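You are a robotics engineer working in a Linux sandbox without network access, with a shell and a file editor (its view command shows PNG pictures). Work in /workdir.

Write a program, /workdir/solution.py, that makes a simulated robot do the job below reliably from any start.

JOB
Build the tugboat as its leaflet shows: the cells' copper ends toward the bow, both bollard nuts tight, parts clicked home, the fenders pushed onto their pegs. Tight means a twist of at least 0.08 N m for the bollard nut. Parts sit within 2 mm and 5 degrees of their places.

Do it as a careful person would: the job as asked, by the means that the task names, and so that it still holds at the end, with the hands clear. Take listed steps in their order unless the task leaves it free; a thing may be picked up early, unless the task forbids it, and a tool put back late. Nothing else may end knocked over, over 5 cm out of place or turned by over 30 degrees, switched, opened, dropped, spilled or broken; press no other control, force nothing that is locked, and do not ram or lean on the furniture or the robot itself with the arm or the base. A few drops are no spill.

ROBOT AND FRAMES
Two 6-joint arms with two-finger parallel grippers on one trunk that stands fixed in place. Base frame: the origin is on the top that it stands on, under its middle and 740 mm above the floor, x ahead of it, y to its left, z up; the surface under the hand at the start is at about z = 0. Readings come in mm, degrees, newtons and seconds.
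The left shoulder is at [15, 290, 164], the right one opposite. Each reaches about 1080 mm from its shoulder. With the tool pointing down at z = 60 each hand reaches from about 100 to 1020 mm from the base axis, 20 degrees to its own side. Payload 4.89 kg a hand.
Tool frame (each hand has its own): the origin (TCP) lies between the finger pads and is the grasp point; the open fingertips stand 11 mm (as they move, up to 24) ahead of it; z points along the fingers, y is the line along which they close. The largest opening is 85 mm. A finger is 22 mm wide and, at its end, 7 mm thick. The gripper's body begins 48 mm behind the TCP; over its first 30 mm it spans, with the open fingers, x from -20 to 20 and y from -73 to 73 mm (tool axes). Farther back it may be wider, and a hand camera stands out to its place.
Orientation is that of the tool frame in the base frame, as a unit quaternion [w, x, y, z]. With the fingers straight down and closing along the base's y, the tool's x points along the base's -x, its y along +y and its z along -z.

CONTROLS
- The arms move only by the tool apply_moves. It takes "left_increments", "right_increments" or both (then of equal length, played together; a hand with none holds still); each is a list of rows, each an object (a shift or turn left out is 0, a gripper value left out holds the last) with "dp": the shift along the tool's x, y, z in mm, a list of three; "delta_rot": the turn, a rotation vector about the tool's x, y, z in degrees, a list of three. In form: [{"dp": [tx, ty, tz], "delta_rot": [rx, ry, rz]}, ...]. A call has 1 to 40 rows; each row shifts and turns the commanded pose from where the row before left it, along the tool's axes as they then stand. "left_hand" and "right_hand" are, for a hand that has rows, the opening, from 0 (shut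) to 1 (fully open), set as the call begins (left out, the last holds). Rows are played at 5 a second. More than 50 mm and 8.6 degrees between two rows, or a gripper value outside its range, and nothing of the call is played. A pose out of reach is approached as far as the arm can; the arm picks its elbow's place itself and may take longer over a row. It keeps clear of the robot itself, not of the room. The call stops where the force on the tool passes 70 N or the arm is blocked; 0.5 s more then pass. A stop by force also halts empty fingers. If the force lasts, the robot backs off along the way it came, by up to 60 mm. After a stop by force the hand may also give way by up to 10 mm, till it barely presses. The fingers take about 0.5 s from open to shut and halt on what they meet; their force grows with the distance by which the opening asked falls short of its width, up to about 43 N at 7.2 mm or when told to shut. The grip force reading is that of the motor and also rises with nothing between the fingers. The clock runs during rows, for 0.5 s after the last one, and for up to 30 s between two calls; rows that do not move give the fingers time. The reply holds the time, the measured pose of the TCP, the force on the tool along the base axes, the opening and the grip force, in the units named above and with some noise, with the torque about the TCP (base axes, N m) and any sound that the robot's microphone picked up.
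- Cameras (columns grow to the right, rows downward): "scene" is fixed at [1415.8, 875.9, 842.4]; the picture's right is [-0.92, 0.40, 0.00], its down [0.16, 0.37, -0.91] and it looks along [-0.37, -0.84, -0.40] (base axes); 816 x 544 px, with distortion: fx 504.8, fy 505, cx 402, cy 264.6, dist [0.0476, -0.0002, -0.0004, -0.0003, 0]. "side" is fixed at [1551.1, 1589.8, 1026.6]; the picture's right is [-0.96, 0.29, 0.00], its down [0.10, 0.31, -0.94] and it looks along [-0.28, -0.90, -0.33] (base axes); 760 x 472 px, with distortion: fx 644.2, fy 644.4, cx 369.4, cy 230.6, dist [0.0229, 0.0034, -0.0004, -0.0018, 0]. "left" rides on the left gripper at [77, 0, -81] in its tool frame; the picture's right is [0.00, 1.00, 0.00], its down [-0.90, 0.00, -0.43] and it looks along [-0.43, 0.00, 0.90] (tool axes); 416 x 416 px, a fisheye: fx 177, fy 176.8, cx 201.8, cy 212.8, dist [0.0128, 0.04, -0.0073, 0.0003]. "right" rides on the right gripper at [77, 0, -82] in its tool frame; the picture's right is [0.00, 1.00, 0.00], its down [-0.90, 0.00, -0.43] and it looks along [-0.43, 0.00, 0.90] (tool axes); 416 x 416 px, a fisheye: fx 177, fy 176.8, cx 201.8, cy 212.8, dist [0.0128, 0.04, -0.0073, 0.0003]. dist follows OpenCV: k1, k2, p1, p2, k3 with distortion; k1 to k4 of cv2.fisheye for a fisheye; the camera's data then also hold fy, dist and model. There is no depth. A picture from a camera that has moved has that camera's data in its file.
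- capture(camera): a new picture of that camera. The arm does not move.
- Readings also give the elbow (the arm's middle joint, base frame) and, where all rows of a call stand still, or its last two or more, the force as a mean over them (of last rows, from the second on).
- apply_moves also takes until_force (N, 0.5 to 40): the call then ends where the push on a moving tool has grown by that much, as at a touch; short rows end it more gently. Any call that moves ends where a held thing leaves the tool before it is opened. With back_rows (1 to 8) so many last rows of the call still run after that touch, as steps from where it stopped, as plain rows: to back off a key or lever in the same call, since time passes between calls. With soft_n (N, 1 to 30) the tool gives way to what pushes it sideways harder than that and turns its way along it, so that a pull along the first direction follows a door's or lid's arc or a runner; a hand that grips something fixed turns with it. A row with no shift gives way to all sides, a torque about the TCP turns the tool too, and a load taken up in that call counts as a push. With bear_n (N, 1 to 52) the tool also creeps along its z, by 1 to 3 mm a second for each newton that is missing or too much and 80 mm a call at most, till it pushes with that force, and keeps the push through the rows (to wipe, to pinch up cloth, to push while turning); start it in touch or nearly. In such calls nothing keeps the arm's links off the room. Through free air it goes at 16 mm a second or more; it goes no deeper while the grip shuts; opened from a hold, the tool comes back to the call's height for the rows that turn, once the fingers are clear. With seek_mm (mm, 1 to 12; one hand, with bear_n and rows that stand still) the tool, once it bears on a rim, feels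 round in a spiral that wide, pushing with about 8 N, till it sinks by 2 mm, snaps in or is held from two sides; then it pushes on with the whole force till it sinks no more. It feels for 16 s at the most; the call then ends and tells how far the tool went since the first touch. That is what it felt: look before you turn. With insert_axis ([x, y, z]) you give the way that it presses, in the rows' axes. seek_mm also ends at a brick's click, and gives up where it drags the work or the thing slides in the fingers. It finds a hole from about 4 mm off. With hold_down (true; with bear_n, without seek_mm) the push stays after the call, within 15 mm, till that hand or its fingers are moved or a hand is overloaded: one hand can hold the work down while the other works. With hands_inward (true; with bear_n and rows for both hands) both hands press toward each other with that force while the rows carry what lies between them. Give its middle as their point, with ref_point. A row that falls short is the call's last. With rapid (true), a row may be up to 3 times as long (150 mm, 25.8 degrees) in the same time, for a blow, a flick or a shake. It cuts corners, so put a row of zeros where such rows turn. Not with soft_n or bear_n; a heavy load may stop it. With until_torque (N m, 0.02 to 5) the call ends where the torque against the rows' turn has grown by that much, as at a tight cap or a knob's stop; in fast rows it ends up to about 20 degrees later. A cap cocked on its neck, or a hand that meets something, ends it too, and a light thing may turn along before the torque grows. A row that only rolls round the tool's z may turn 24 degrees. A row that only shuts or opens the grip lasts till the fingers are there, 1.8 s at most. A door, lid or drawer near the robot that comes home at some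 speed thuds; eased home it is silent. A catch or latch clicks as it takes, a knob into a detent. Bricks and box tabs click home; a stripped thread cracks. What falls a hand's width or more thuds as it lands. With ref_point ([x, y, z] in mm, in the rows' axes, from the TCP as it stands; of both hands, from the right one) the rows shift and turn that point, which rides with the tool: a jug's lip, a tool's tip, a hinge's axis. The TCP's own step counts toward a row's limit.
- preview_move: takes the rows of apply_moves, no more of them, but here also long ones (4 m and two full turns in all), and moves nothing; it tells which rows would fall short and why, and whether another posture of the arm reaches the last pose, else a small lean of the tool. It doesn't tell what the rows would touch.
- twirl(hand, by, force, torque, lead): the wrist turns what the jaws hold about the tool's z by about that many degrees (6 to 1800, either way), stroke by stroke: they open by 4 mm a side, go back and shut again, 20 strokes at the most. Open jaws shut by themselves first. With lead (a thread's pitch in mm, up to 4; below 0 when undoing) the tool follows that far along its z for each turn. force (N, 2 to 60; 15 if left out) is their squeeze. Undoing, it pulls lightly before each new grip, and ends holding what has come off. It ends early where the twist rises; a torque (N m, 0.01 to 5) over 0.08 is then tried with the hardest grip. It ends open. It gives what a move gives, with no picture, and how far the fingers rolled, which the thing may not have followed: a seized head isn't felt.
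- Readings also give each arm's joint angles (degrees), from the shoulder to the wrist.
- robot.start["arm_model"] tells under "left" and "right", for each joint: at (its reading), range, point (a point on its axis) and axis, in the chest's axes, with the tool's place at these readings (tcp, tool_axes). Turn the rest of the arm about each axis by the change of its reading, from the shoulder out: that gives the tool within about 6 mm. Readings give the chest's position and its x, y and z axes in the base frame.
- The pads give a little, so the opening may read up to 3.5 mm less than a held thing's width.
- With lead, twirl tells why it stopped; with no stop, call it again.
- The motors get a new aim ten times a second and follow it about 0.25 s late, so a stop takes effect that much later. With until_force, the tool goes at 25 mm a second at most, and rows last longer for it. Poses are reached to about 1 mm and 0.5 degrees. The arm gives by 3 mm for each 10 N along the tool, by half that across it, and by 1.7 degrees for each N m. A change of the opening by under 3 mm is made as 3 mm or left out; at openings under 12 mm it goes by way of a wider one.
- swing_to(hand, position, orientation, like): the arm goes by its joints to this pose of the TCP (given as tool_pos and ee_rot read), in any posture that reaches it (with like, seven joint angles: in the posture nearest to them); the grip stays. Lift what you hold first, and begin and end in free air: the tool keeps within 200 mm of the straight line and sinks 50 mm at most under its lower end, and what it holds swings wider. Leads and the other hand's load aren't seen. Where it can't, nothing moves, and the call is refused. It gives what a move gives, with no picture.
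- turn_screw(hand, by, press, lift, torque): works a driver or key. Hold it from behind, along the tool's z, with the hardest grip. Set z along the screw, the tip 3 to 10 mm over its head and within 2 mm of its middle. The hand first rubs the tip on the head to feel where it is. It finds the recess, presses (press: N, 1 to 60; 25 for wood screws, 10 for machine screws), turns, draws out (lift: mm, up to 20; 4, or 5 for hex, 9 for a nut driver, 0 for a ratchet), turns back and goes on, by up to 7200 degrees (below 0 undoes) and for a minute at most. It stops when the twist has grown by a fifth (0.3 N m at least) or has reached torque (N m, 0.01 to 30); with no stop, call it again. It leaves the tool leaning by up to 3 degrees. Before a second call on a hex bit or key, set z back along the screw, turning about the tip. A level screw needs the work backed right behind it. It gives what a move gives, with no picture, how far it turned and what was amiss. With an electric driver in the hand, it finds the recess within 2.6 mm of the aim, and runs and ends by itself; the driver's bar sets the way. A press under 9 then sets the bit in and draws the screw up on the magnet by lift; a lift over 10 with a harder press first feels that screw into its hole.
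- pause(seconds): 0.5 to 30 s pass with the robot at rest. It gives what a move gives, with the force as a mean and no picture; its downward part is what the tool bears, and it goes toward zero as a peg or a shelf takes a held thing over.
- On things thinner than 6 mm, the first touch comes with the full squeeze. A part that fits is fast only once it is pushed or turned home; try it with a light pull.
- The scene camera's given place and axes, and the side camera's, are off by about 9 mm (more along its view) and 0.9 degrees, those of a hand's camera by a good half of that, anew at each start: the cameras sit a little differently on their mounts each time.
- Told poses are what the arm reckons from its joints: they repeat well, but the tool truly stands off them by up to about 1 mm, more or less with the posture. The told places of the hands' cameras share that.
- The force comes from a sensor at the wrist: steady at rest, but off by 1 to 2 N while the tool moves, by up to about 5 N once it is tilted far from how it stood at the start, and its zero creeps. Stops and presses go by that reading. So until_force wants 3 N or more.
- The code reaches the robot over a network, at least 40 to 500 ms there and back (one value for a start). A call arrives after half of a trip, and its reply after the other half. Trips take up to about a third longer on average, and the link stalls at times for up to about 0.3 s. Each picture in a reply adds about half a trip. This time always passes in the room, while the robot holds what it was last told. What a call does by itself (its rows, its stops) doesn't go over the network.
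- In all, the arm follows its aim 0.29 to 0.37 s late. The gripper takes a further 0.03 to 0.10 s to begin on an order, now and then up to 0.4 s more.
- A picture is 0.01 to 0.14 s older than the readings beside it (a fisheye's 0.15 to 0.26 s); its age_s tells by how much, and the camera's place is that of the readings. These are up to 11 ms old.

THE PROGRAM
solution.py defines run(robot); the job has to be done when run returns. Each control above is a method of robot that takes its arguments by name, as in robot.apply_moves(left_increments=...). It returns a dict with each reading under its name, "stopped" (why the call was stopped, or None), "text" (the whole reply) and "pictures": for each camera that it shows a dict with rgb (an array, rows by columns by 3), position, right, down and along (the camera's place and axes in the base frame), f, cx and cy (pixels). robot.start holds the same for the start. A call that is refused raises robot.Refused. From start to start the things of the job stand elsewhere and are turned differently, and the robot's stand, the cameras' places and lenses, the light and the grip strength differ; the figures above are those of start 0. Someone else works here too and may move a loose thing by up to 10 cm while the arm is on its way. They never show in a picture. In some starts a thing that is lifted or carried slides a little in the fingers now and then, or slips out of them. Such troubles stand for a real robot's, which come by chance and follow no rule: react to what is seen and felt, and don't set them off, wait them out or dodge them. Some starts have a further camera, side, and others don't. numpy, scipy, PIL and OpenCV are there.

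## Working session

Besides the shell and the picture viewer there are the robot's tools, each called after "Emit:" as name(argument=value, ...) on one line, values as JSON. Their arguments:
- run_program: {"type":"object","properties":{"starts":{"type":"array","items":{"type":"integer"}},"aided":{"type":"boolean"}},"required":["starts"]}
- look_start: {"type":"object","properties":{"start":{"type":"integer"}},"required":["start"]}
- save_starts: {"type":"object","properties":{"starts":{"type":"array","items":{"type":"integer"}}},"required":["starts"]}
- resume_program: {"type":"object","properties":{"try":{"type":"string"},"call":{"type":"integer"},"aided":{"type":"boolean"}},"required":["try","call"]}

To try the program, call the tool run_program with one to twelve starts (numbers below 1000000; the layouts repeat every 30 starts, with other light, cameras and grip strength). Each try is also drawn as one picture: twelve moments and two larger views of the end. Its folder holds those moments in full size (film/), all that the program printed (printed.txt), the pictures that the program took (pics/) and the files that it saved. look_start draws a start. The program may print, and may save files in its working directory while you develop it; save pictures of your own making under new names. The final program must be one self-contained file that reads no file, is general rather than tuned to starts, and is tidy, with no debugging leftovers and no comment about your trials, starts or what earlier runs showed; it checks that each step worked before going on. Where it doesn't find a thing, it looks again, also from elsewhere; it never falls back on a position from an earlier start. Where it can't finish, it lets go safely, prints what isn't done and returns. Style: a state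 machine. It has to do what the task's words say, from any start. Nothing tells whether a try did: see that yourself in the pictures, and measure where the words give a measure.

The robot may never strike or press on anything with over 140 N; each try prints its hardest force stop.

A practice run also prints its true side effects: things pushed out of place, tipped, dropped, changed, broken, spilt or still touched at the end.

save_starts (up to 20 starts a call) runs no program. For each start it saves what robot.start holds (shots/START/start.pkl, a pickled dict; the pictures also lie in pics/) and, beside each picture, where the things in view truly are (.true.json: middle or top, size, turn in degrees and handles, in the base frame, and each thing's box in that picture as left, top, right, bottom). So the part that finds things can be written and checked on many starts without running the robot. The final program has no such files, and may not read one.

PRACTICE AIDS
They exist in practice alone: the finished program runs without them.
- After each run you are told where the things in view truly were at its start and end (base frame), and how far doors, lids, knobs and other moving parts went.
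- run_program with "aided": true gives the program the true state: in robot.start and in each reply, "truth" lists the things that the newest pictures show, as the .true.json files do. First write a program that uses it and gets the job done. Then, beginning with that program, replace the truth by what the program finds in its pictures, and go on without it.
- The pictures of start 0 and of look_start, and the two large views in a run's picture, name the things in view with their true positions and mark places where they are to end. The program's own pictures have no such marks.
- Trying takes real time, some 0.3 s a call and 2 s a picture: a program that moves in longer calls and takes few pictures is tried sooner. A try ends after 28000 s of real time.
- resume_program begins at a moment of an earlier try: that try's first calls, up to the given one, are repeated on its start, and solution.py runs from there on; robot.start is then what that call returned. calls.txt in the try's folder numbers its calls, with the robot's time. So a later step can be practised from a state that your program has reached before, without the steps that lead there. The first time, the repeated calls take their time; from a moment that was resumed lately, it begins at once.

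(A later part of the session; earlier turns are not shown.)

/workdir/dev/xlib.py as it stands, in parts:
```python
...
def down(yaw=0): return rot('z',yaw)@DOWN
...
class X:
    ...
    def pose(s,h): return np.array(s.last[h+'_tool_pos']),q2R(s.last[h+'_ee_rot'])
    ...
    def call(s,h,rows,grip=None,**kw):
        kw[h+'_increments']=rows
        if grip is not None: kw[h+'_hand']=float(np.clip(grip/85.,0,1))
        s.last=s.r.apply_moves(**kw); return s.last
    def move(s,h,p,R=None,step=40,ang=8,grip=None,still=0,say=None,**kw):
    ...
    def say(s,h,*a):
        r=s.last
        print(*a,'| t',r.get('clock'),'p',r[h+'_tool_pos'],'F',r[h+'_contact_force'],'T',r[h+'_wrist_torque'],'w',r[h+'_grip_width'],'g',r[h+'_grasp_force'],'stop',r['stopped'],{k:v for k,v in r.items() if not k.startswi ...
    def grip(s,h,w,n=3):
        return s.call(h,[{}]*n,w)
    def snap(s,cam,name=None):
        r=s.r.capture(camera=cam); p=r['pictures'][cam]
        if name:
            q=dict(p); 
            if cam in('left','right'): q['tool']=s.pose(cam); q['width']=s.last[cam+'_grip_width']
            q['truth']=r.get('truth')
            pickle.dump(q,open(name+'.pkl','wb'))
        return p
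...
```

View /workdir/tmp/a.png

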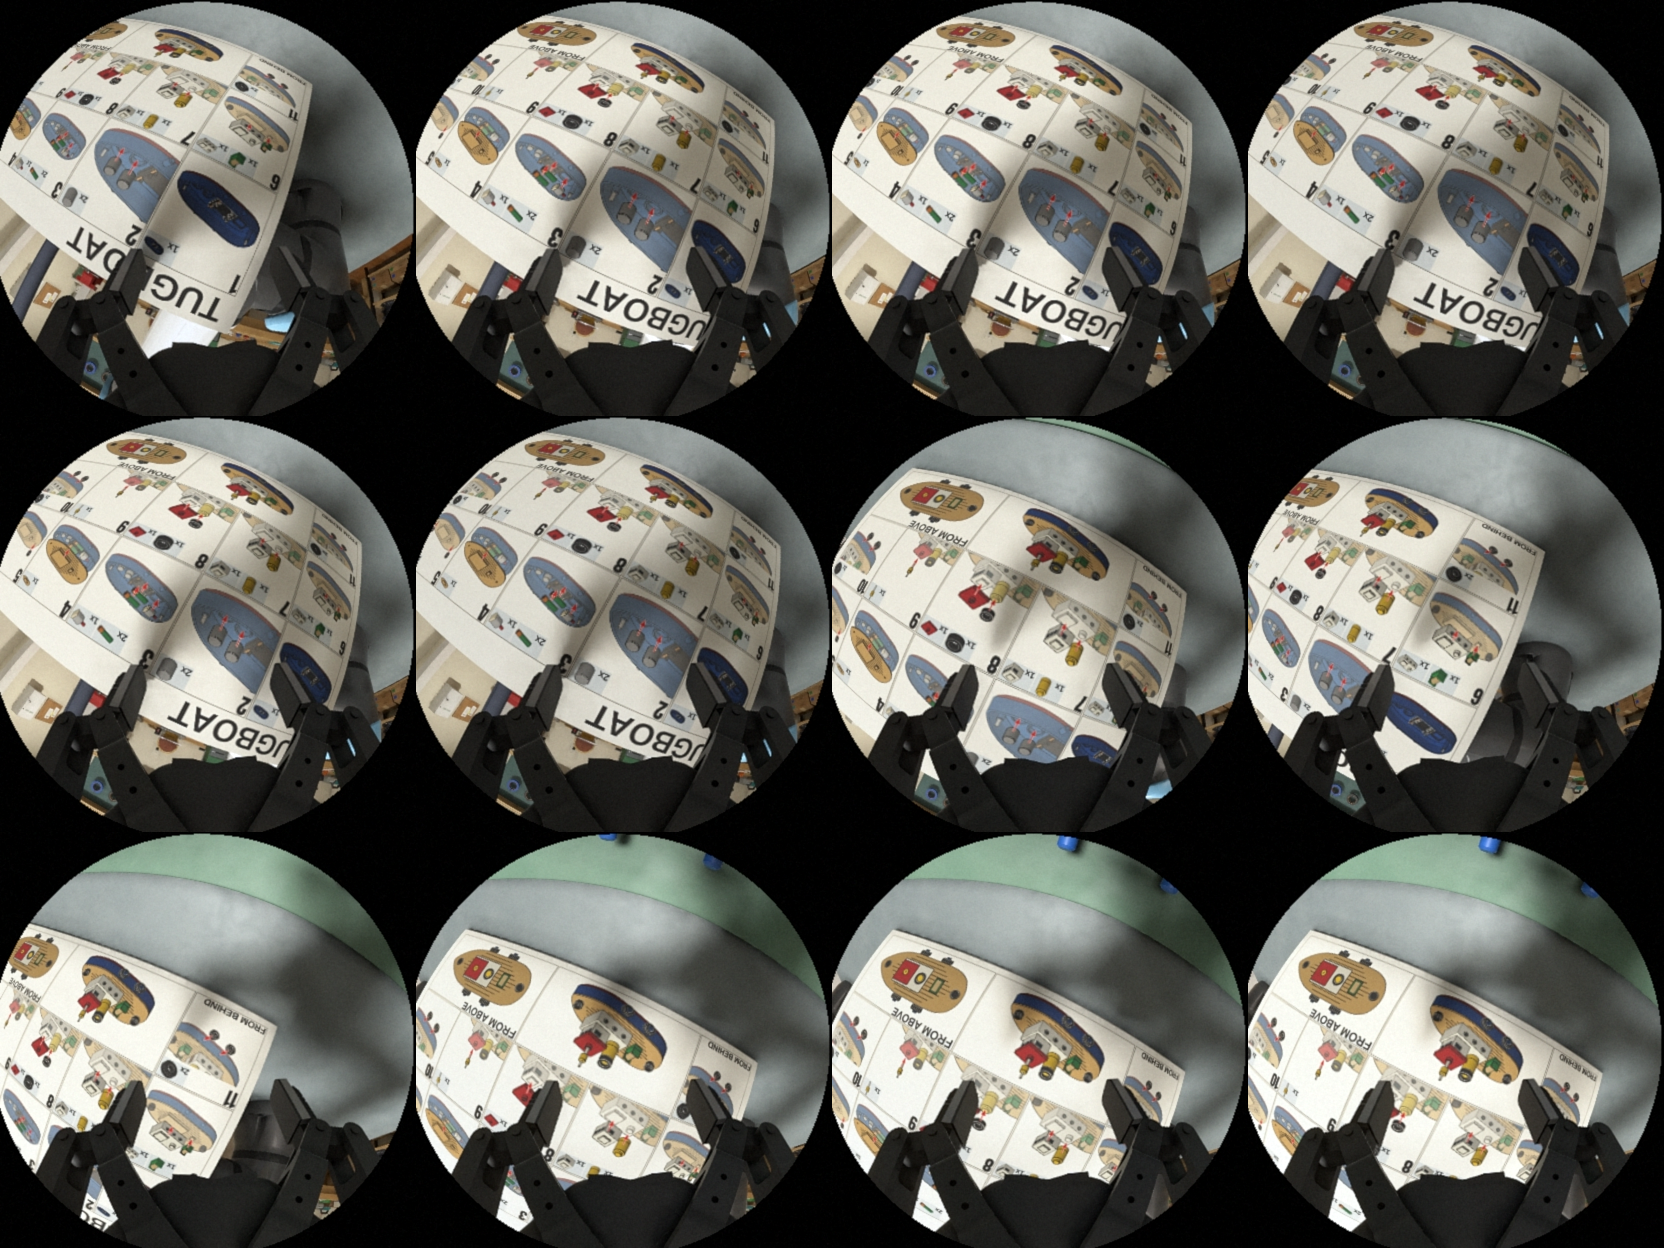

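```bash
cd /workdir; cat > dev/e4.py <<'E'
def tip(w): return 11+np.sqrt(57.5**2-(w/2-5.7)**2)-44
class E(X):
    def __init__(s,robot):
        super().__init__(robot); s.T=robot.start['truth']
        d=s.find('deck')[0]['centre']; s.H=np.array([d[0]-152.+0.3,d[1]-0.3,9.])
    def find(s,n): return [t for t in s.T if n in t['name']]
    def hp(s,x,y,z): return s.H+[-y,x,z]
    def look(s,h,name=None):
        r=s.r.capture(camera='scene'); s.T=r['truth']
        if name: s.snap(h,name)
    def tell(s,n):
        s.look(None)
        print('   truth',n,[(np.round([t['centre'][1]-s.H[1],s.H[0]-t['centre'][0],t['centre'][2]-9]).tolist(),t['yaw'],t['tilt']) for t in s.find(n)])
    def fine(s,h,p,R):
        s.move(h,p,R,still=1)
        for i in range(2):
            if np.linalg.norm(s.pose(h)[0]-p)<0.25: break
            s.move(h,p,R,still=1)
    def pick(s,h,c,yaw,w,tipz,close=0,name=None):
        R=down(yaw); p=np.array([c[0],c[1],tipz+tip(w)]); q=s.pose(h)[0]
        s.move(h,[q[0],q[1],max(q[2],190)]); s.move(h,[p[0],p[1],190],R,grip=min(85,w+20)); s.move(h,p+[0,0,30],R,still=1)
        if name: s.snap(h,name+'_pre')
        s.fine(h,p,R); s.grip(h,close,5); s.say(h,'gripped',name)
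        s.move(h,[p[0],p[1],190],R,still=2); s.say(h,'lifted')
        if name: s.snap(h,name+'_held')
        return p[2]-c[2]
    def put(s,h,c,yaw,dz,w,name,force=25,above=14,openby=8,release=True,**kw):
        R=down(yaw);p=np.array(c)+[0,0,dz]
        s.move(h,[p[0],p[1],190],R); s.fine(h,p+[0,0,above],R); s.say(h,'above; goal',np.round(p,1)); s.snap(h,name+'_above')
        s.move(h,p-[0,0,4],R,step=3,until_force=4,say='touch')
        s.call(h,[{}]*8,bear_n=force,**kw); s.say(h,'bear',np.round(s.pose(h)[0]-p,1))
        s.call(h,[{}]*3); s.say(h,'still',np.round(s.pose(h)[0]-p,1))
        if release:
            s.grip(h,w+openby,4); s.say(h,'open',np.round(s.pose(h)[0]-p,1))
            s.move(h,[p[0],p[1],190],R,still=1); s.snap(h,name+'_done')
def near(yaw,period,to=0): return (yaw-to+period/2)%period-period/2+to
def run(robot):
    x=E(robot); h='right'
    x.move('left',x.H+[100,400,250],down(0))
    for k,t in enumerate(x.find('slug')):
        c=t['centre']; dz=x.pick(h,c,90,20,c[2]-1,name=f'slug{k}')
        x.put(h,x.hp((66,34)[k],0,18),90,dz,20,f'slug{k}'); x.tell('slug')
    for k,t in enumerate(x.find('cell')):
        c=t['centre']; yaw=near(t['yaw'],180,45); dz=x.pick(h,c,yaw,14,c[2]-4,name=f'cell{k}')
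        to=90 if abs(near(yaw-t['yaw'],360))<1 else -90
        x.put(h,x.hp(-18,(15,-15)[k],20),to,dz,14,f'cell{k}',openby=6); x.tell('cell')
    t=x.find('motor')[0]; c=t['centre']; yaw=near(t['yaw'],180,45); dz=x.pick(h,c,yaw,20,c[2]+1,name='motor')
    to=90 if abs(near(yaw-t['yaw'],360))<1 else -90
    x.put(h,x.hp(-73.7,0,15),to,dz,20,'motor'); x.tell('motor')
    c=np.array(x.find('deck')[0]['centre'])+[0,5,0]; dz=x.pick(h,c,90,48,25.5,name='deck')
    x.put(h,x.hp(5,0,50),90,dz,48,'deck',above=24); x.tell('deck')
    x.move(h,x.H+[100,-400,250],down(0)); h='left'
    for k,t in enumerate(x.find('nut')):
        c=t['centre']; dz=x.pick(h,c,0,19,c[2]-3,name=f'nut{k}')
        x.put(h,x.hp((94,-102)[k],0,48+8.5),0,dz,19,f'nut{k}',force=5,above=20,release=False)
        for i in range(3):
            x.last=robot.twirl(hand=h,by=1080,force=15,torque=0.15,lead=1.5); x.say(h,'twirl'); x.tell('nut')
            if x.last['stopped']: break
        x.move(h,x.pose(h)[0]+[0,0,80],still=1); x.snap(h,f'nut{k}_done')
E
cat dev/xlib.py dev/e4.py > solution.py
```

```text
(no output)
```

Emit:
run_program(starts=[5,18], aided=true)

```text
start 5: the program ran to its end; ended at 403 s after 183 calls; force stops 0; side effects: none; picture: runs/006_start5/film.png
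truly, at the start (base frame, mm): ballast slug middle [657.0, -156.0, 20.0], turned 77.0 degrees; ballast slug middle [622.0, -322.0, 20.0], turned 171.0 degrees; tugboat deck middle [610.0, -10.0, 26.0], turned 90.0 degrees; tire fender middle [459.0, -266.0, 27.0], turned 90.0 degrees; tire fender middle [459.0, -206.0, 27.0], turned 90.0 degrees; tire fender middle [411.0, -266.0, 27.0], turned 90.0 degrees; tire fender middle [411.0, -206.0, 27.0], turned 90.0 degrees; boat motor middle [509.0, -176.0, 17.0], turned 96.0 degrees; green cell middle [681.0, -340.0, 7.0], turned 51.0 degrees; green cell middle [465.0, -328.0, 16.0], turned -164.0 degrees; bollard nut middle [483.0, 291.0, 18.0], turned 92.0 degrees; bollard nut middle [665.0, 238.0, 18.0], turned 24.0 degrees; tugboat cabin middle [420.0, 205.0, 29.0], turned 90.0 degrees; tow winch middle [693.0, 147.0, 10.0], turned 23.0 degrees; wheelhouse middle [493.0, 160.0, 26.0], turned -45.0 degrees; smokestack middle [585.0, 153.0, 31.0], turned 90.0 degrees
truly, at the end (base frame, mm): ballast slug middle [450.0, 57.0, 26.0], turned 52.0 degrees; ballast slug middle [436.0, 28.0, 26.0], turned 146.0 degrees; tugboat deck middle [611.0, -10.0, 26.0], turned 90.0 degrees; tire fender middle [460.0, -266.0, 27.0], turned 90.0 degrees; tire fender middle [460.0, -206.0, 27.0], turned 90.0 degrees; tire fender middle [412.0, -266.0, 27.0], turned 90.0 degrees; tire fender middle [412.0, -206.0, 27.0], turned 90.0 degrees; boat motor middle [510.0, -176.0, 17.0], turned 96.0 degrees; green cell middle [686.0, -344.0, 7.0], turned 50.0 degrees; green cell middle [429.0, -26.0, 28.0], turned 67.0 degrees; bollard nut middle [461.0, 83.0, 64.0], turned 59.0 degrees; bollard nut middle [476.0, -84.0, 18.0],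 turned 105.0 degrees; tugboat cabin middle [420.0, 205.0, 29.0], turned 90.0 degrees; tow winch middle [693.0, 147.0, 10.0], turned 23.0 degrees; wheelhouse middle [493.0, 160.0, 26.0], turned -45.0 degrees; smokestack middle [585.0, 153.0, 31.0], turned 90.0 degrees
.7  86.9] | t 193.7 p [458.0, 84.0, 107.5] F [0.4, -0.4, 0.0] T [0.06, 0.06, 0.01] w 18.8 g 57.0 stop None {}
touch  err [-0.3 -0.2  8.5] 0.47 | t 196.0 p [458.0, 83.5, 91.4] F [0.1, -0.3, -2.9] T [0.29, 0.01, -0.01] w 18.8 g 56.8 stop stopped in row 8 (left hand): the force on the tool changed by as much as was asked; the commanded pose now lies on the row's line, as far along as the tool got {'stopped in row 8 (left hand)': "the force on the tool changed by as much as was asked; the commanded pose now lies on the row's line, as far along as the tool got"}
bear [ 0.5 -0.9  1.8] | t 198.3 p [458.8, 82.8, 88.7] F [0.0, 0.6, 5.5] T [-0.01, 0.12, 0.0] w 18.8 g 56.8 stop None {}
still [ 0.6 -0.9  1.8] | t 199.6 p [458.9, 82.8, 88.7] F [-0.1, 0.4, 5.3] T [-0.01, 0.07, 0.0] w 18.8 g 57.2 stop None {}
twirl | t 261.1 p [458.9, 83.0, 87.2] F [-0.2, -0.5, 0.2] T [0.08, -0.03, 0.02] w 28.8 g 0.0 stop None {'fingers rolled': 1080.0, 'strokes': 7}
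   truth nut [([93.0, -1.0, 57.0], 93.0, 0), ([248.0, -207.0, 9.0], 24.0, 0)]
twirl | t 321.5 p [460.6, 82.8, 85.2] F [0.3, -0.3, 0.0] T [0.05, 0.04, 0.01] w 28.8 g 0.1 stop None {'fingers rolled': 900.0, 'strokes': 6}
   truth nut [([93.0, -3.0, 55.0], -87.0, 0), ([248.0, -207.0, 9.0], 24.0, 0)]
twirl | t 354.6 p [460.4, 83.0, 85.2] F [0.3, -0.5, 0.3] T [0.07, 0.04, 0.0] w 28.8 g 0.0 stop the twist at the wrist rose to the torque asked for {'fingers rolled': 188.0, 'strokes': 4}
   truth nut [([93.0, -3.0, 55.0], 59.0, 0), ([248.0, -207.0, 9.0], 24.0, 0)]
gripped nut1 | t 366.2 p [665.7, 238.0, 39.3] F [-0.3, -0.5, 0.0] T [0.07, -0.05, 0.01] w 18.8 g 56.7 stop None {}
lifted | t 368.1 p [664.9, 238.1, 190.1] F [0.1, -0.4, -0.1] T [0.06, 0.02, 0.0] w 18.8 g 56.3 stop None {}
above; goal [ 458.3 -112.3   86.9] | t 374.7 p [458.5, -112.6, 106.8] F [-0.1, -0.2, 0.3] T [0.03, 0.0, 0.0] w 18.8 g 57.3 stop None {}
touch  err [0.3 0.2 0. ] 0.16 | t 377.2 p [458.6, -112.1, 82.9] F [0.2, -0.2, 0.3] T [0.03, 0.02, 0.01] w 18.8 g 57.1 stop None {}
bear [  0.    0.  -18.9] | t 379.5 p [458.3, -112.3, 68.0] F [-0.1, -0.2, 0.0] T [0.03, -0.02, 0.01] w 18.8 g 57.0 stop None {}
still [ -0.1   0.1 -18.8] | t 380.7 p [458.2, -112.2, 68.1] F [-0.3, -0.6, 0.3] T [0.09, -0.04, 0.01] w 18.8 g 56.2 stop None {}
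twirl | t 400.9 p [458.0, -112.3, 63.8] F [0.1, 0.0, 0.3] T [0.0, 0.02, 0.0] w 0.0 g 45.8 stop the grip shut on nothing {'fingers rolled': 190.0, 'strokes': 2}
   truth nut [([93.0, -3.0, 55.0], 59.0, 0), ([-74.0, -18.0, 9.0], 105.0, 180)]

start 18: the program ran to its end; ended at 344 s after 180 calls; force stops 0; side effects: none; picture: runs/006_start18/film.png
truly, at the start (base frame, mm): ballast slug middle [632.0, -408.0, 20.0], turned -70.0 degrees; ballast slug middle [603.0, -309.0, 20.0], turned 155.0 degrees; tugboat deck middle [610.0, -110.0, 26.0], turned 90.0 degrees; tire fender middle [459.0, -366.0, 27.0], turned 90.0 degrees; tire fender middle [459.0, -306.0, 27.0], turned 90.0 degrees; tire fender middle [411.0, -366.0, 27.0], turned 90.0 degrees; tire fender middle [411.0, -306.0, 27.0], turned 90.0 degrees; boat motor middle [423.0, -433.0, 17.0], turned 77.0 degrees; green cell middle [507.0, -380.0, 16.0], turned 123.0 degrees; green cell middle [645.0, -280.0, 16.0], turned 88.0 degrees; bollard nut middle [675.0, 52.0, 18.0], turned 110.0 degrees; bollard nut middle [685.0, 172.0, 9.0], turned -147.0 degrees; tugboat cabin middle [406.0, 183.0, 29.0], turned 113.0 degrees; tow winch middle [504.0, 97.0, 19.0], turned 140.0 degrees; wheelhouse middle [652.0, 110.0, 26.0], turned -133.0 degrees; smokestack middle [585.0, 53.0, 31.0], turned 90.0 degrees
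truly, at the end (base frame, mm): ballast slug middle [457.0, -44.0, 26.0], turned -104.0 degrees; ballast slug middle [457.0, -76.0, 26.0], turned 167.0 degrees; tugboat deck middle [457.0, -110.0, 58.0], turned 91.0 degrees; tire fender middle [459.0, -366.0, 27.0], turned 90.0 degrees; tire fender middle [459.0, -306.0, 27.0], turned 90.0 degrees; tire fender middle [411.0, -366.0, 27.0], turned 90.0 degrees; tire fender middle [411.0, -306.0, 27.0], turned 90.0 degrees; boat motor middle [458.0, -184.0, 30.0], turned 89.0 degrees; green cell middle [443.0, -128.0, 33.0], turned 91.0 degrees; green cell middle [473.0, -128.0, 28.0], turned 91.0 degrees; bollard nut middle [457.0, -16.0, 65.0], turned 116.0 degrees; bollard nut middle [459.0, -265.0, 18.0], turned -21.0 degrees; tugboat cabin middle [406.0, 183.0, 29.0], turned 113.0 degrees; tow winch middle [504.0, 98.0, 19.0], turned 140.0 degrees; wheelhouse middle [652.0, 110.0, 26.0], turned -134.0 degrees; smokestack middle [585.0, 53.0, 31.0], turned 90.0 degrees
.3 -0.5 12.4] 0.11 | t 192.0 p [458.0, -16.8, 95.3] F [0.6, -0.4, 0.3] T [0.05, -0.05, 0.01] w 18.9 g 52.1 stop stopped in row 6 (left hand): the force on the tool changed by as much as was asked; the commanded pose now lies on the row's line, as far along as the tool got {'stopped in row 6 (left hand)': "the force on the tool changed by as much as was asked; the commanded pose now lies on the row's line, as far along as the tool got"}
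bear [ 0.6 -0.7  7.3] | t 194.3 p [458.9, -17.0, 94.2] F [2.0, -0.5, 4.4] T [0.05, -0.12, 0.02] w 18.9 g 51.4 stop None {}
still [ 0.6 -0.7  7.1] | t 195.6 p [458.9, -17.0, 94.0] F [1.9, -0.6, 3.9] T [0.08, -0.08, 0.01] w 18.9 g 51.5 stop None {}
twirl | t 257.7 p [456.0, -15.5, 87.1] F [-0.3, -0.3, -0.1] T [0.04, -0.04, 0.0] w 28.0 g 0.1 stop None {'fingers rolled': 1080.0, 'strokes': 7}
   truth nut [([95.0, 1.0, 57.0], 111.0, 0), ([282.0, -227.0, 0.0], -147.0, 0)]
twirl | t 293.6 p [456.3, -15.9, 86.4] F [-0.5, 0.0, 0.3] T [0.0, -0.06, 0.01] w 28.5 g 0.0 stop the twist at the wrist rose to the torque asked for {'fingers rolled': 312.0, 'strokes': 4}
   truth nut [([94.0, 1.0, 56.0], 116.0, 0), ([282.0, -227.0, 0.0], -147.0, 0)]
gripped nut1 | t 307.8 p [685.7, 171.7, 33.3] F [-2.8, -0.1, 11.5] T [0.06, 0.06, -0.01] w 18.4 g 52.2 stop None {}
lifted | t 309.7 p [684.2, 171.9, 184.8] F [-0.8, -0.5, -0.5] T [0.07, -0.11, -0.01] w 18.4 g 52.3 stop None {}
above; goal [ 458.3 -212.3   86.9] | t 316.7 p [458.0, -212.4, 107.7] F [-0.4, -0.3, 0.3] T [0.04, -0.04, 0.01] w 18.4 g 51.6 stop None {}
touch  err [-0.6 -0.1 19.8] 0.16 | t 318.1 p [457.7, -212.4, 102.7] F [-0.5, -0.6, 1.0] T [0.1, -0.09, 0.01] w 18.4 g 51.8 stop stopped in row 4 (left hand): the force on the tool changed by as much as was asked; the commanded pose now lies on the row's line, as far along as the tool got {'stopped in row 4 (left hand)': "the force on the tool changed by as much as was asked; the commanded pose now lies on the row's line, as far along as the tool got"}
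bear [-0.5 -0.1 15.8] | t 320.4 p [457.8, -212.4, 102.7] F [-1.1, 0.2, 4.8] T [0.08, -0.08, 0.01] w 18.4 g 52.0 stop None {}
still [-0.4 -0.2 15.8] | t 321.7 p [457.9, -212.5, 102.7] F [-0.9, -0.1, 4.6] T [0.09, -0.07, 0.01] w 18.4 g 51.6 stop None {}
twirl | t 342.4 p [459.6, -213.7, 97.5] F [-0.4, 0.0, 0.3] T [-0.01, -0.04, 0.01] w 0.0 g 41.8 stop the grip shut on nothing {'fingers rolled': 200.0, 'strokes': 2}
   truth nut [([94.0, 1.0, 56.0], 116.0, 0), ([-155.0, -1.0, 9.0], -21.0, 84)]
```

```bash
cd /workdir; sed -e 's/stop stopped in row[^{]*{[^}]*}/STOP/' -e 's/stop None {}//' runs/006_start5/printed.txt | cut -c1-190 | head -70
```

```text
gripped slug0 | t 11.7 p [657.0, -156.2, 43.4] F [-0.4, -0.5, 0.3] T [0.05, -0.04, 0.01] w 19.6 g 57.1 
lifted | t 13.5 p [656.6, -156.1, 190.3] F [-0.5, -0.2, -0.8] T [0.01, -0.07, 0.0] w 19.6 g 57.0 
above; goal [458.3  55.7  50.3] | t 20.0 p [458.8, 55.1, 64.2] F [-0.1, 0.0, 0.0] T [-0.02, 0.01, 0.0] w 19.6 g 56.4 
touch  err [ 0.1 -0.1 10.5] 0.27 | t 21.6 p [458.4, 55.6, 56.8] F [-0.3, -0.9, -0.2] T [0.12, -0.02, 0.0] w 19.6 g 57.1 STOP
bear [ 0.6  0.1 -1.3] | t 23.9 p [458.9, 55.8, 49.0] F [-4.6, -2.2, 23.5] T [0.06, 0.08, 0.01] w 19.6 g 57.0 
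still [ 0.8  0.1 -1.3] | t 25.2 p [459.1, 55.8, 49.0] F [-3.8, -1.9, 22.4] T [0.11, 0.04, 0.0] w 19.6 g 56.3 
open [ 0.8  0.1 -1.2] | t 27.7 p [459.1, 55.8, 49.1] F [-0.4, -0.3, -0.2] T [0.03, -0.07, 0.01] w 28.4 g 0.0 
   truth slug [([66.0, -1.0, 17.0], 78.0, 0), ([-312.0, -164.0, 11.0], 171.0, 0)]
gripped slug1 | t 40.2 p [622.3, -322.6, 43.4] F [-1.0, -0.2, 0.3] T [0.04, -0.13, 0.01] w 19.6 g 56.8 
lifted | t 42.1 p [621.7, -321.4, 189.6] F [-0.2, -0.1, -0.8] T [0.01, -0.01, -0.01] w 19.6 g 56.9 
above; goal [458.3  23.7  50.3] | t 48.7 p [458.1, 23.9, 64.8] F [0.0, -0.6, -0.6] T [0.09, 0.0, 0.01] w 19.6 g 57.0 
touch  err [ 0.3  0.  10.2] 0.28 | t 50.5 p [458.6, 23.7, 56.5] F [-0.9, -0.6, -0.7] T [0.08, -0.12, -0.01] w 19.6 g 56.5 STOP
bear [ 0.6  0.1 -1.1] | t 52.8 p [458.9, 23.8, 49.2] F [-4.5, -4.2, 23.9] T [-0.05, 0.18, 0.02] w 19.6 g 57.3 
still [ 0.8  0.2 -1.2] | t 54.1 p [459.1, 23.9, 49.1] F [-4.3, -3.8, 23.7] T [-0.05, 0.12, 0.02] w 19.6 g 56.9 
open [ 0.7  0.1 -1.1] | t 56.4 p [459.0, 23.8, 49.2] F [-0.3, -0.6, 0.2] T [0.07, -0.02, 0.01] w 28.4 g 0.1 
   truth slug [([66.0, -2.0, 17.0], 77.0, 0), ([35.0, -1.0, 17.0], 171.0, 0)]
gripped cell0 | t 69.1 p [681.2, -338.0, 33.3] F [-8.3, 5.6, 33.1] T [0.11, 0.23, 0.05] w 11.6 g 57.0 
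move  err [  0.1  -0.2 -92.4] 0.64 | t 70.2 p [681.1, -340.2, 97.6] F [-0.5, 0.0, 0.2] T [0.0, -0.05, -0.01] w 0.0 g 45.7 STOP
lifted | t 70.2 p [681.1, -340.2, 97.6] F [-0.5, 0.0, 0.2] T [0.0, -0.05, -0.01] w 0.0 g 45.7 STOP
above; goal [443.3 -28.3  49.5] | t 77.0 p [443.2, -28.8, 64.0] F [0.0, 0.2, 0.8] T [-0.05, 0.01, 0.0] w 0.0 g 46.0 
touch  err [-0.7  0.8 -0.1] 0.41 | t 79.2 p [442.6, -27.5, 45.4] F [0.3, -0.1, 0.2] T [0.0, 0.05, 0.01] w 0.0 g 46.0 
bear [-0.4  0.8 -4.9] | t 81.5 p [442.9, -27.5, 44.6] F [-6.3, -4.1, 23.4] T [-0.12, 0.08, 0.02] w 0.0 g 46.4 
still [-0.4  0.8 -4.9] | t 82.7 p [442.9, -27.5, 44.6] F [-5.8, -3.5, 23.5] T [-0.17, 0.12, -0.01] w 0.0 g 46.8 
open [-0.3  0.8 -4.6] | t 84.8 p [443.0, -27.5, 44.9] F [0.3, -0.7, 0.9] T [0.02, 0.02, 0.0] w 20.0 g 0.4 
   truth cell [([-334.0, -228.0, -2.0], 50.0, 50), ([-318.0, -8.0, 7.0], -164.0, 10)]
gripped cell1 | t 97.2 p [465.2, -328.4, 36.5] F [0.0, -0.5, 0.2] T [0.08, 0.0, 0.0] w 14.0 g 56.8 
lifted | t 99.1 p [464.3, -327.3, 189.9] F [-0.9, -0.1, -0.5] T [0.0, -0.12, -0.01] w 14.0 g 56.7 
above; goal [473.3 -28.3  49.5] | t 106.5 p [474.0, -27.8, 64.2] F [-0.5, -0.2, -0.1] T [0.02, -0.06, 0.0] w 14.0 g 56.6 
touch  err [ 0.7 -0.1  8.4] 0.3 | t 108.4 p [474.0, -28.4, 53.9] F [0.0, 0.3, 0.0] T [0.0, -0.02, 0.01] w 14.0 g 57.0 STOP
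bear [ 0.9  0.3 -1.6] | t 110.6 p [474.2, -28.0, 47.9] F [-2.6, -1.6, 23.7] T [-0.01, 0.02, 0.01] w 14.0 g 57.0 stop None {'heard': 'snap'}
still [ 1.   0.3 -1.7] | t 111.9 p [474.3, -28.0, 47.8] F [-1.6, -1.1, 23.2] T [-0.07, 0.12, 0.02] w 14.0 g 57.2 
open [ 0.9  0.2 -1.7] | t 114.0 p [474.2, -28.1, 47.8] F [0.2, -0.2, 0.2] T [0.02, 0.03, 0.01] w 20.4 g 0.0 
   truth cell [([-334.0, -228.0, -2.0], 50.0, 50), ([-19.0, -16.0, 19.0], 90.0, 11)]
gripped motor | t 124.8 p [488.5, -87.0, 187.6] F [-0.2, 0.3, 0.1] T [-0.06, -0.01, 0.01] w 0.0 g 39.2 
lifted | t 125.7 p [488.1, -88.0, 187.5] F [-0.4, 0.0, 0.2] T [-0.02, -0.02, 0.0] w 0.0 g 39.7 
above; goal [458.3 -84.   49.3] | t 129.4 p [489.4, -91.5, 186.4] F [-0.5, 0.0, -0.6] T [0.01, -0.06, 0.02] w 0.0 g 39.7 
touch  err [ 41.5 -63.9 104.8] 106.4 | t 140.7 p [499.8, -147.9, 150.1] F [-0.2, 0.0, 0.1] T [-0.02, -0.01, 0.03] w 0.0 g 39.6 
bear [ 38.9 -59.7  64.1] | t 142.8 p [497.2, -143.7, 113.4] F [-0.3, -0.7, 0.8] T [0.07, -0.04, 0.01] w 0.0 g 40.3 
still [ 38.9 -59.8  64.2] | t 144.2 p [497.2, -143.8, 113.5] F [-0.6, -0.7, 0.7] T [0.07, -0.08, 0.01] w 0.0 g 40.2 
open [ 38.9 -59.8  64.2] | t 146.0 p [497.2, -143.8, 113.5] F [-0.6, -0.7, 0.8] T [0.07, -0.08, 0.01] w 28.1 g 0.0 
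   truth motor [([-166.0, -51.0, 8.0], 96.0, 0)]
gripped deck | t 154.8 p [501.5, -145.8, 187.3] F [-0.2, -0.6, 0.2] T [0.06, -0.02, 0.01] w 0.0 g 46.5 
lifted | t 155.7 p [501.5, -145.8, 187.3] F [-0.4, -0.7, 0.3] T [0.07, -0.05, 0.0] w 0.0 g 46.3 
above; goal [458.3  -5.3  80. ] | t 159.3 p [502.1, -148.0, 186.0] F [0.0, -0.5, 0.4] T [0.05, 0.02, 0.01] w 0.0 g 46.7 
touch  err [  27.8 -173.    96. ] 100.88 | t 165.4 p [486.1, -178.3, 172.0] F [0.2, -0.7, 0.8] T [0.06, 0.05, 0.02] w 0.0 g 45.3 
bear [  25.5 -168.3   69.4] | t 167.0 p [483.8, -173.6, 149.4] F [-0.6, -0.8, 0.5] T [0.09, -0.05, 0.0] w 0.0 g 46.0 
still [  25.5 -168.3   69.5] | t 168.4 p [483.8, -173.6, 149.5] F [-0.3, -0.8, 0.6] T [0.08, -0.03, 0.0] w 0.0 g 45.6 
open [  25.5 -168.5   69.3] | t 170.5 p [483.8, -173.8, 149.3] F [0.0, -1.2, 1.0] T [0.12, 0.01, 0.01] w 56.0 g 0.1 
   truth deck [([0.0, -153.0, 17.0], 90.0, 0)]
gripped nut0 | t 186.1 p [482.8, 290.7, 37.8] F [-0.5, 0.1, 3.8] T [-0.03, -0.01, 0.01] w 18.8 g 57.0 
lifted | t 187.9 p [482.8, 291.5, 189.2] F [0.2, -0.3, -0.3] T [0.04, 0.04, 0.0] w 18.8 g 56.9 
above; goal [458.3  83.7  86.9] | t 193.7 p [458.0, 84.0, 107.5] F [0.4, -0.4, 0.0] T [0.06, 0.06, 0.01] w 18.8 g 57.0 
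touch  err [-0.3 -0.2  8.5] 0.47 | t 196.0 p [458.0, 83.5, 91.4] F [0.1, -0.3, -2.9] T [0.29, 0.01, -0.01] w 18.8 g 56.8 STOP
bear [ 0.5 -0.9  1.8] | t 198.3 p [458.8, 82.8, 88.7] F [0.0, 0.6, 5.5] T [-0.01, 0.12, 0.0] w 18.8 g 56.8 
still [ 0.6 -0.9  1.8] | t 199.6 p [458.9, 82.8, 88.7] F [-0.1, 0.4, 5.3] T [-0.01, 0.07, 0.0] w 18.8 g 57.2 
twirl | t 261.1 p [458.9, 83.0, 87.2] F [-0.2, -0.5, 0.2] T [0.08, -0.03, 0.02] w 28.8 g 0.0 stop None {'fingers rolled': 1080.0, 'strokes': 7}
   truth nut [([93.0, -1.0, 57.0], 93.0, 0), ([248.0, -207.0, 9.0], 24.0, 0)]
twirl | t 321.5 p [460.6, 82.8, 85.2] F [0.3, -0.3, 0.0] T [0.05, 0.04, 0.01] w 28.8 g 0.1 stop None {'fingers rolled': 900.0, 'strokes': 6}
   truth nut [([93.0, -3.0, 55.0], -87.0, 0), ([248.0, -207.0, 9.0], 24.0, 0)]
twirl | t 354.6 p [460.4, 83.0, 85.2] F [0.3, -0.5, 0.3] T [0.07, 0.04, 0.0] w 28.8 g 0.0 stop the twist at the wrist rose to the torque asked for {'fingers rolled': 188.0, 'strokes': 4}
   truth nut [([93.0, -3.0, 55.0], 59.0, 0), ([248.0, -207.0, 9.0], 24.0, 0)]
gripped nut1 | t 366.2 p [665.7, 238.0, 39.3] F [-0.3, -0.5, 0.0] T [0.07, -0.05, 0.01] w 18.8 g 56.7 
lifted | t 368.1 p [664.9, 238.1, 190.1] F [0.1, -0.4, -0.1] T [0.06, 0.02, 0.0] w 18.8 g 56.3 
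above; goal [ 458.3 -112.3   86.9] | t 374.7 p [458.5, -112.6, 106.8] F [-0.1, -0.2, 0.3] T [0.03, 0.0, 0.0] w 18.8 g 57.3 
touch  err [0.3 0.2 0. ] 0.16 | t 377.2 p [458.6, -112.1, 82.9] F [0.2, -0.2, 0.3] T [0.03, 0.02, 0.01] w 18.8 g 57.1 
bear [  0.    0.  -18.9] | t 379.5 p [458.3, -112.3, 68.0] F [-0.1, -0.2, 0.0] T [0.03, -0.02, 0.01] w 18.8 g 57.0 
still [ -0.1   0.1 -18.8] | t 380.7 p [458.2, -112.2, 68.1] F [-0.3, -0.6, 0.3] T [0.09, -0.04, 0.01] w 18.8 g 56.2 
twirl | t 400.9 p [458.0, -112.3, 63.8] F [0.1, 0.0, 0.3] T [0.0, 0.02, 0.0] w 0.0 g 45.8 stop the grip shut on nothing {'fingers rolled': 190.0, 'strokes': 2}
   truth nut [([93.0, -3.0, 55.0], 59.0, 0), ([-74.0, -18.0, 9.0], 105.0, 180)]
```

```bash
cd /workdir; sed -e 's/stop stopped in row[^{]*{[^}]*}/STOP/' -e 's/stop None {}//' runs/006_start18/printed.txt | cut -c1-220 | head -56
```

```text
gripped slug0 | t 13.2 p [631.9, -407.6, 43.2] F [0.4, -0.2, 0.0] T [0.01, -0.05, 0.0] w 20.0 g 51.2 
lifted | t 15.1 p [632.2, -408.9, 190.3] F [0.3, -0.3, -1.1] T [0.04, 0.03, -0.02] w 20.0 g 52.1 
above; goal [458.3 -44.3  50.3] | t 22.0 p [457.2, -44.8, 64.2] F [0.4, -0.3, -0.5] T [0.04, 0.05, 0.0] w 19.5 g 52.2 
touch  err [0.2 0.3 9.7] 0.3 | t 23.9 p [458.5, -44.0, 56.0] F [0.0, -0.5, -0.7] T [0.06, 0.0, -0.01] w 19.5 g 51.8 STOP
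bear [ 0.7  0.6 -1.2] | t 26.2 p [459.0, -43.7, 49.1] F [-4.9, -1.3, 24.4] T [-0.04, 0.14, -0.02] w 19.5 g 52.7 
still [ 0.9  0.6 -1.2] | t 27.5 p [459.2, -43.7, 49.1] F [-4.3, -1.3, 23.9] T [0.0, 0.11, -0.02] w 19.5 g 51.8 
open [ 1.   0.6 -1.1] | t 30.0 p [459.3, -43.7, 49.2] F [0.1, -0.1, 0.4] T [0.02, 0.01, 0.0] w 28.5 g 0.1 
   truth slug [([66.0, -1.0, 17.0], -75.0, 0), ([-199.0, -145.0, 11.0], 154.0, 0)]
gripped slug1 | t 42.0 p [602.7, -309.7, 43.5] F [-0.2, 0.2, 0.6] T [-0.02, -0.01, 0.0] w 20.0 g 52.1 
lifted | t 43.9 p [603.0, -308.7, 189.9] F [0.1, 0.1, -0.6] T [-0.03, 0.01, -0.01] w 20.0 g 52.1 
above; goal [458.3 -76.3  50.3] | t 50.1 p [458.8, -75.6, 64.3] F [-0.4, 0.3, -0.5] T [-0.06, -0.06, -0.01] w 20.0 g 52.2 
touch  err [-0.2  0.3  3.3] 0.36 | t 52.1 p [458.1, -76.0, 49.6] F [0.2, -0.3, 0.7] T [-0.02, -0.04, 0.0] w 20.0 g 52.0 STOP
bear [ 0.2  0.4 -0.9] | t 54.5 p [458.5, -75.9, 49.4] F [-5.4, -1.1, 25.1] T [0.0, 0.08, 0.01] w 20.0 g 51.8 
still [ 0.6  0.5 -1.1] | t 55.8 p [458.9, -75.8, 49.2] F [-4.2, -1.1, 24.8] T [0.03, 0.16, 0.01] w 20.0 g 51.9 
open [ 0.6  0.5 -1. ] | t 58.3 p [458.9, -75.8, 49.3] F [0.3, 0.0, 0.4] T [-0.01, 0.03, 0.0] w 28.5 g 0.1 
   truth slug [([66.0, -2.0, 17.0], -75.0, 0), ([35.0, -1.0, 17.0], 154.0, 0)]
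gripped cell0 | t 70.4 p [504.1, -380.5, 34.3] F [-0.4, 0.3, 7.2] T [0.0, -0.01, 0.0] w 13.6 g 51.8 
lifted | t 72.3 p [503.7, -381.2, 189.0] F [-0.3, -0.4, -0.6] T [0.05, -0.05, -0.01] w 13.6 g 51.6 
above; goal [ 443.3 -128.3   49.5] | t 78.5 p [443.5, -127.9, 63.9] F [0.2, -0.2, -0.2] T [0.02, 0.0, -0.01] w 13.6 g 51.4 
touch  err [ 0.  -0.5 11.9] 0.11 | t 80.0 p [443.3, -128.8, 57.4] F [0.0, -0.1, 1.0] T [0.01, 0.0, 0.0] w 13.6 g 51.9 STOP
bear [ 0.3  0.  -0.9] | t 82.3 p [443.6, -128.3, 48.6] F [-7.1, -4.0, 24.1] T [0.15, 0.09, 0.05] w 13.6 g 51.6 
still [ 0.5  0.1 -1. ] | t 83.6 p [443.8, -128.2, 48.5] F [-6.5, -3.9, 23.9] T [0.22, 0.08, 0.05] w 13.6 g 51.6 
open [ 0.5  0.1 -0.9] | t 85.8 p [443.8, -128.2, 48.6] F [-0.6, -0.4, 0.3] T [0.04, -0.07, 0.01] w 20.3 g 0.1 
   truth cell [([-20.0, 14.0, 23.0], 90.0, 15), ([-170.0, -185.0, 7.0], 88.0, 17)]
gripped cell1 | t 97.8 p [643.7, -279.7, 36.5] F [-0.1, -0.4, 0.4] T [0.03, -0.03, -0.02] w 14.1 g 51.4 
lifted | t 99.8 p [643.4, -279.9, 190.4] F [-0.3, 0.4, -0.6] T [-0.07, -0.05, -0.03] w 14.1 g 52.1 
above; goal [ 473.3 -128.3   49.5] | t 105.7 p [473.2, -128.0, 63.6] F [-0.2, -0.3, 0.2] T [0.03, -0.03, -0.01] w 14.1 g 52.2 
touch  err [-0.3 -0.3  9.8] 0.32 | t 107.4 p [473.0, -128.6, 55.3] F [0.0, -0.5, 0.0] T [0.07, 0.0, -0.01] w 14.1 g 52.0 STOP
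bear [ 0.3  0.2 -1.9] | t 109.7 p [473.6, -128.1, 47.6] F [-6.6, -3.2, 25.4] T [-0.02, 0.14, 0.0] w 14.1 g 51.4 stop None {'heard': 'snap'}
still [ 0.5  0.2 -2.1] | t 111.0 p [473.8, -128.1, 47.4] F [-5.9, -2.7, 24.3] T [-0.05, 0.07, 0.01] w 14.1 g 51.8 
open [ 0.5  0.2 -2.1] | t 113.2 p [473.8, -128.1, 47.4] F [0.0, -0.4, 0.0] T [0.04, -0.01, -0.01] w 20.3 g 0.2 
   truth cell [([-18.0, 16.0, 23.0], 89.0, 16), ([-19.0, -14.0, 19.0], 89.0, 14)]
gripped motor | t 125.3 p [423.2, -432.5, 42.6] F [0.2, -0.1, 0.7] T [0.01, 0.01, -0.01] w 20.0 g 51.8 
lifted | t 127.2 p [422.1, -433.3, 189.8] F [-0.2, -0.3, 0.0] T [0.04, -0.03, -0.03] w 20.0 g 51.9 
above; goal [ 458.3 -184.    49.3] | t 133.3 p [458.0, -183.8, 62.9] F [-0.1, -0.1, -0.1] T [-0.01, -0.02, -0.01] w 20.0 g 52.3 
touch  err [ 1.1  0.  14.5] 0.41 | t 134.7 p [459.4, -184.0, 59.8] F [-0.1, 0.0, 0.9] T [0.02, 0.01, -0.01] w 20.0 g 51.9 STOP
bear [ 0.9 -0.1  9.6] | t 137.0 p [459.2, -184.1, 58.9] F [-5.5, -2.4, 24.5] T [0.03, 0.08, 0.07] w 20.0 g 52.1 
still [ 1.1 -0.1  9.6] | t 138.4 p [459.4, -184.1, 58.9] F [-2.9, 0.5, 23.5] T [-0.06, 0.0, -0.01] w 20.0 g 51.8 
open [ 1.1 -0.1  9.7] | t 140.8 p [459.4, -184.1, 59.0] F [0.4, -0.3, 0.7] T [0.04, 0.07, -0.02] w 28.8 g 0.0 
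   truth motor [([-75.0, 0.0, 22.0], 90.0, 17)]
gripped deck | t 152.1 p [610.1, -105.2, 47.5] F [-0.4, -0.4, 2.7] T [0.02, 0.03, -0.04] w 48.0 g 51.7 
lifted | t 154.0 p [609.7, -104.0, 189.8] F [0.1, 0.3, -1.1] T [-0.04, 0.01, -0.02] w 48.0 g 52.3 
above; goal [ 458.3 -105.3   80. ] | t 159.4 p [458.6, -105.0, 104.4] F [0.2, 0.1, -0.9] T [-0.02, 0.02, -0.03] w 48.0 g 51.9 
touch  err [ 0.3  0.2 17.1] 0.4 | t 161.3 p [458.6, -105.1, 93.1] F [0.5, -0.2, 0.6] T [-0.08, 0.02, 0.0] w 48.0 g 51.9 STOP
bear [0.7 0.7 6.6] | t 163.6 p [459.0, -104.6, 86.6] F [-4.3, -1.9, 23.1] T [-0.37, 0.15, -0.02] w 48.0 g 51.8 
still [0.9 0.8 6.6] | t 164.9 p [459.2, -104.5, 86.6] F [-3.7, -1.7, 22.9] T [-0.32, 0.11, -0.01] w 48.0 g 51.9 
open [0.9 0.8 6.6] | t 167.4 p [459.2, -104.5, 86.6] F [0.0, -0.4, -0.1] T [0.06, -0.02, 0.0] w 56.0 g 0.1 
   truth deck [([0.0, -1.0, 56.0], 90.0, 5)]
gripped nut0 | t 182.5 p [675.8, 52.0, 39.6] F [0.0, -0.3, 0.1] T [0.03, 0.03, 0.01] w 18.9 g 51.6 
lifted | t 184.4 p [674.0, 52.4, 190.4] F [-0.1, -0.3, -0.7] T [0.04, -0.02, -0.01] w 18.9 g 51.3 
above; goal [458.3 -16.3  86.9] | t 190.1 p [458.4, -16.2, 106.2] F [-0.3, -0.5, 0.5] T [0.08, -0.04, 0.01] w 18.9 g 51.3 
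touch  err [-0.3 -0.5 12.4] 0.11 | t 192.0 p [458.0, -16.8, 95.3] F [0.6, -0.4, 0.3] T [0.05, -0.05, 0.01] w 18.9 g 52.1 STOP
bear [ 0.6 -0.7  7.3] | t 194.3 p [458.9, -17.0, 94.2] F [2.0, -0.5, 4.4] T [0.05, -0.12, 0.02] w 18.9 g 51.4 
still [ 0.6 -0.7  7.1] | t 195.6 p [458.9, -17.0, 94.0] F [1.9, -0.6, 3.9] T [0.08, -0.08, 0.01] w 18.9 g 51.5 
twirl | t 257.7 p [456.0, -15.5, 87.1] F [-0.3, -0.3, -0.1] T [0.04, -0.04, 0.0] w 28.0 g 0.1 stop None {'fingers rolled': 1080.0, 'strokes': 7}
   truth nut [([95.0, 1.0, 57.0], 111.0, 0), ([282.0, -227.0, 0.0], -147.0, 0)]
```

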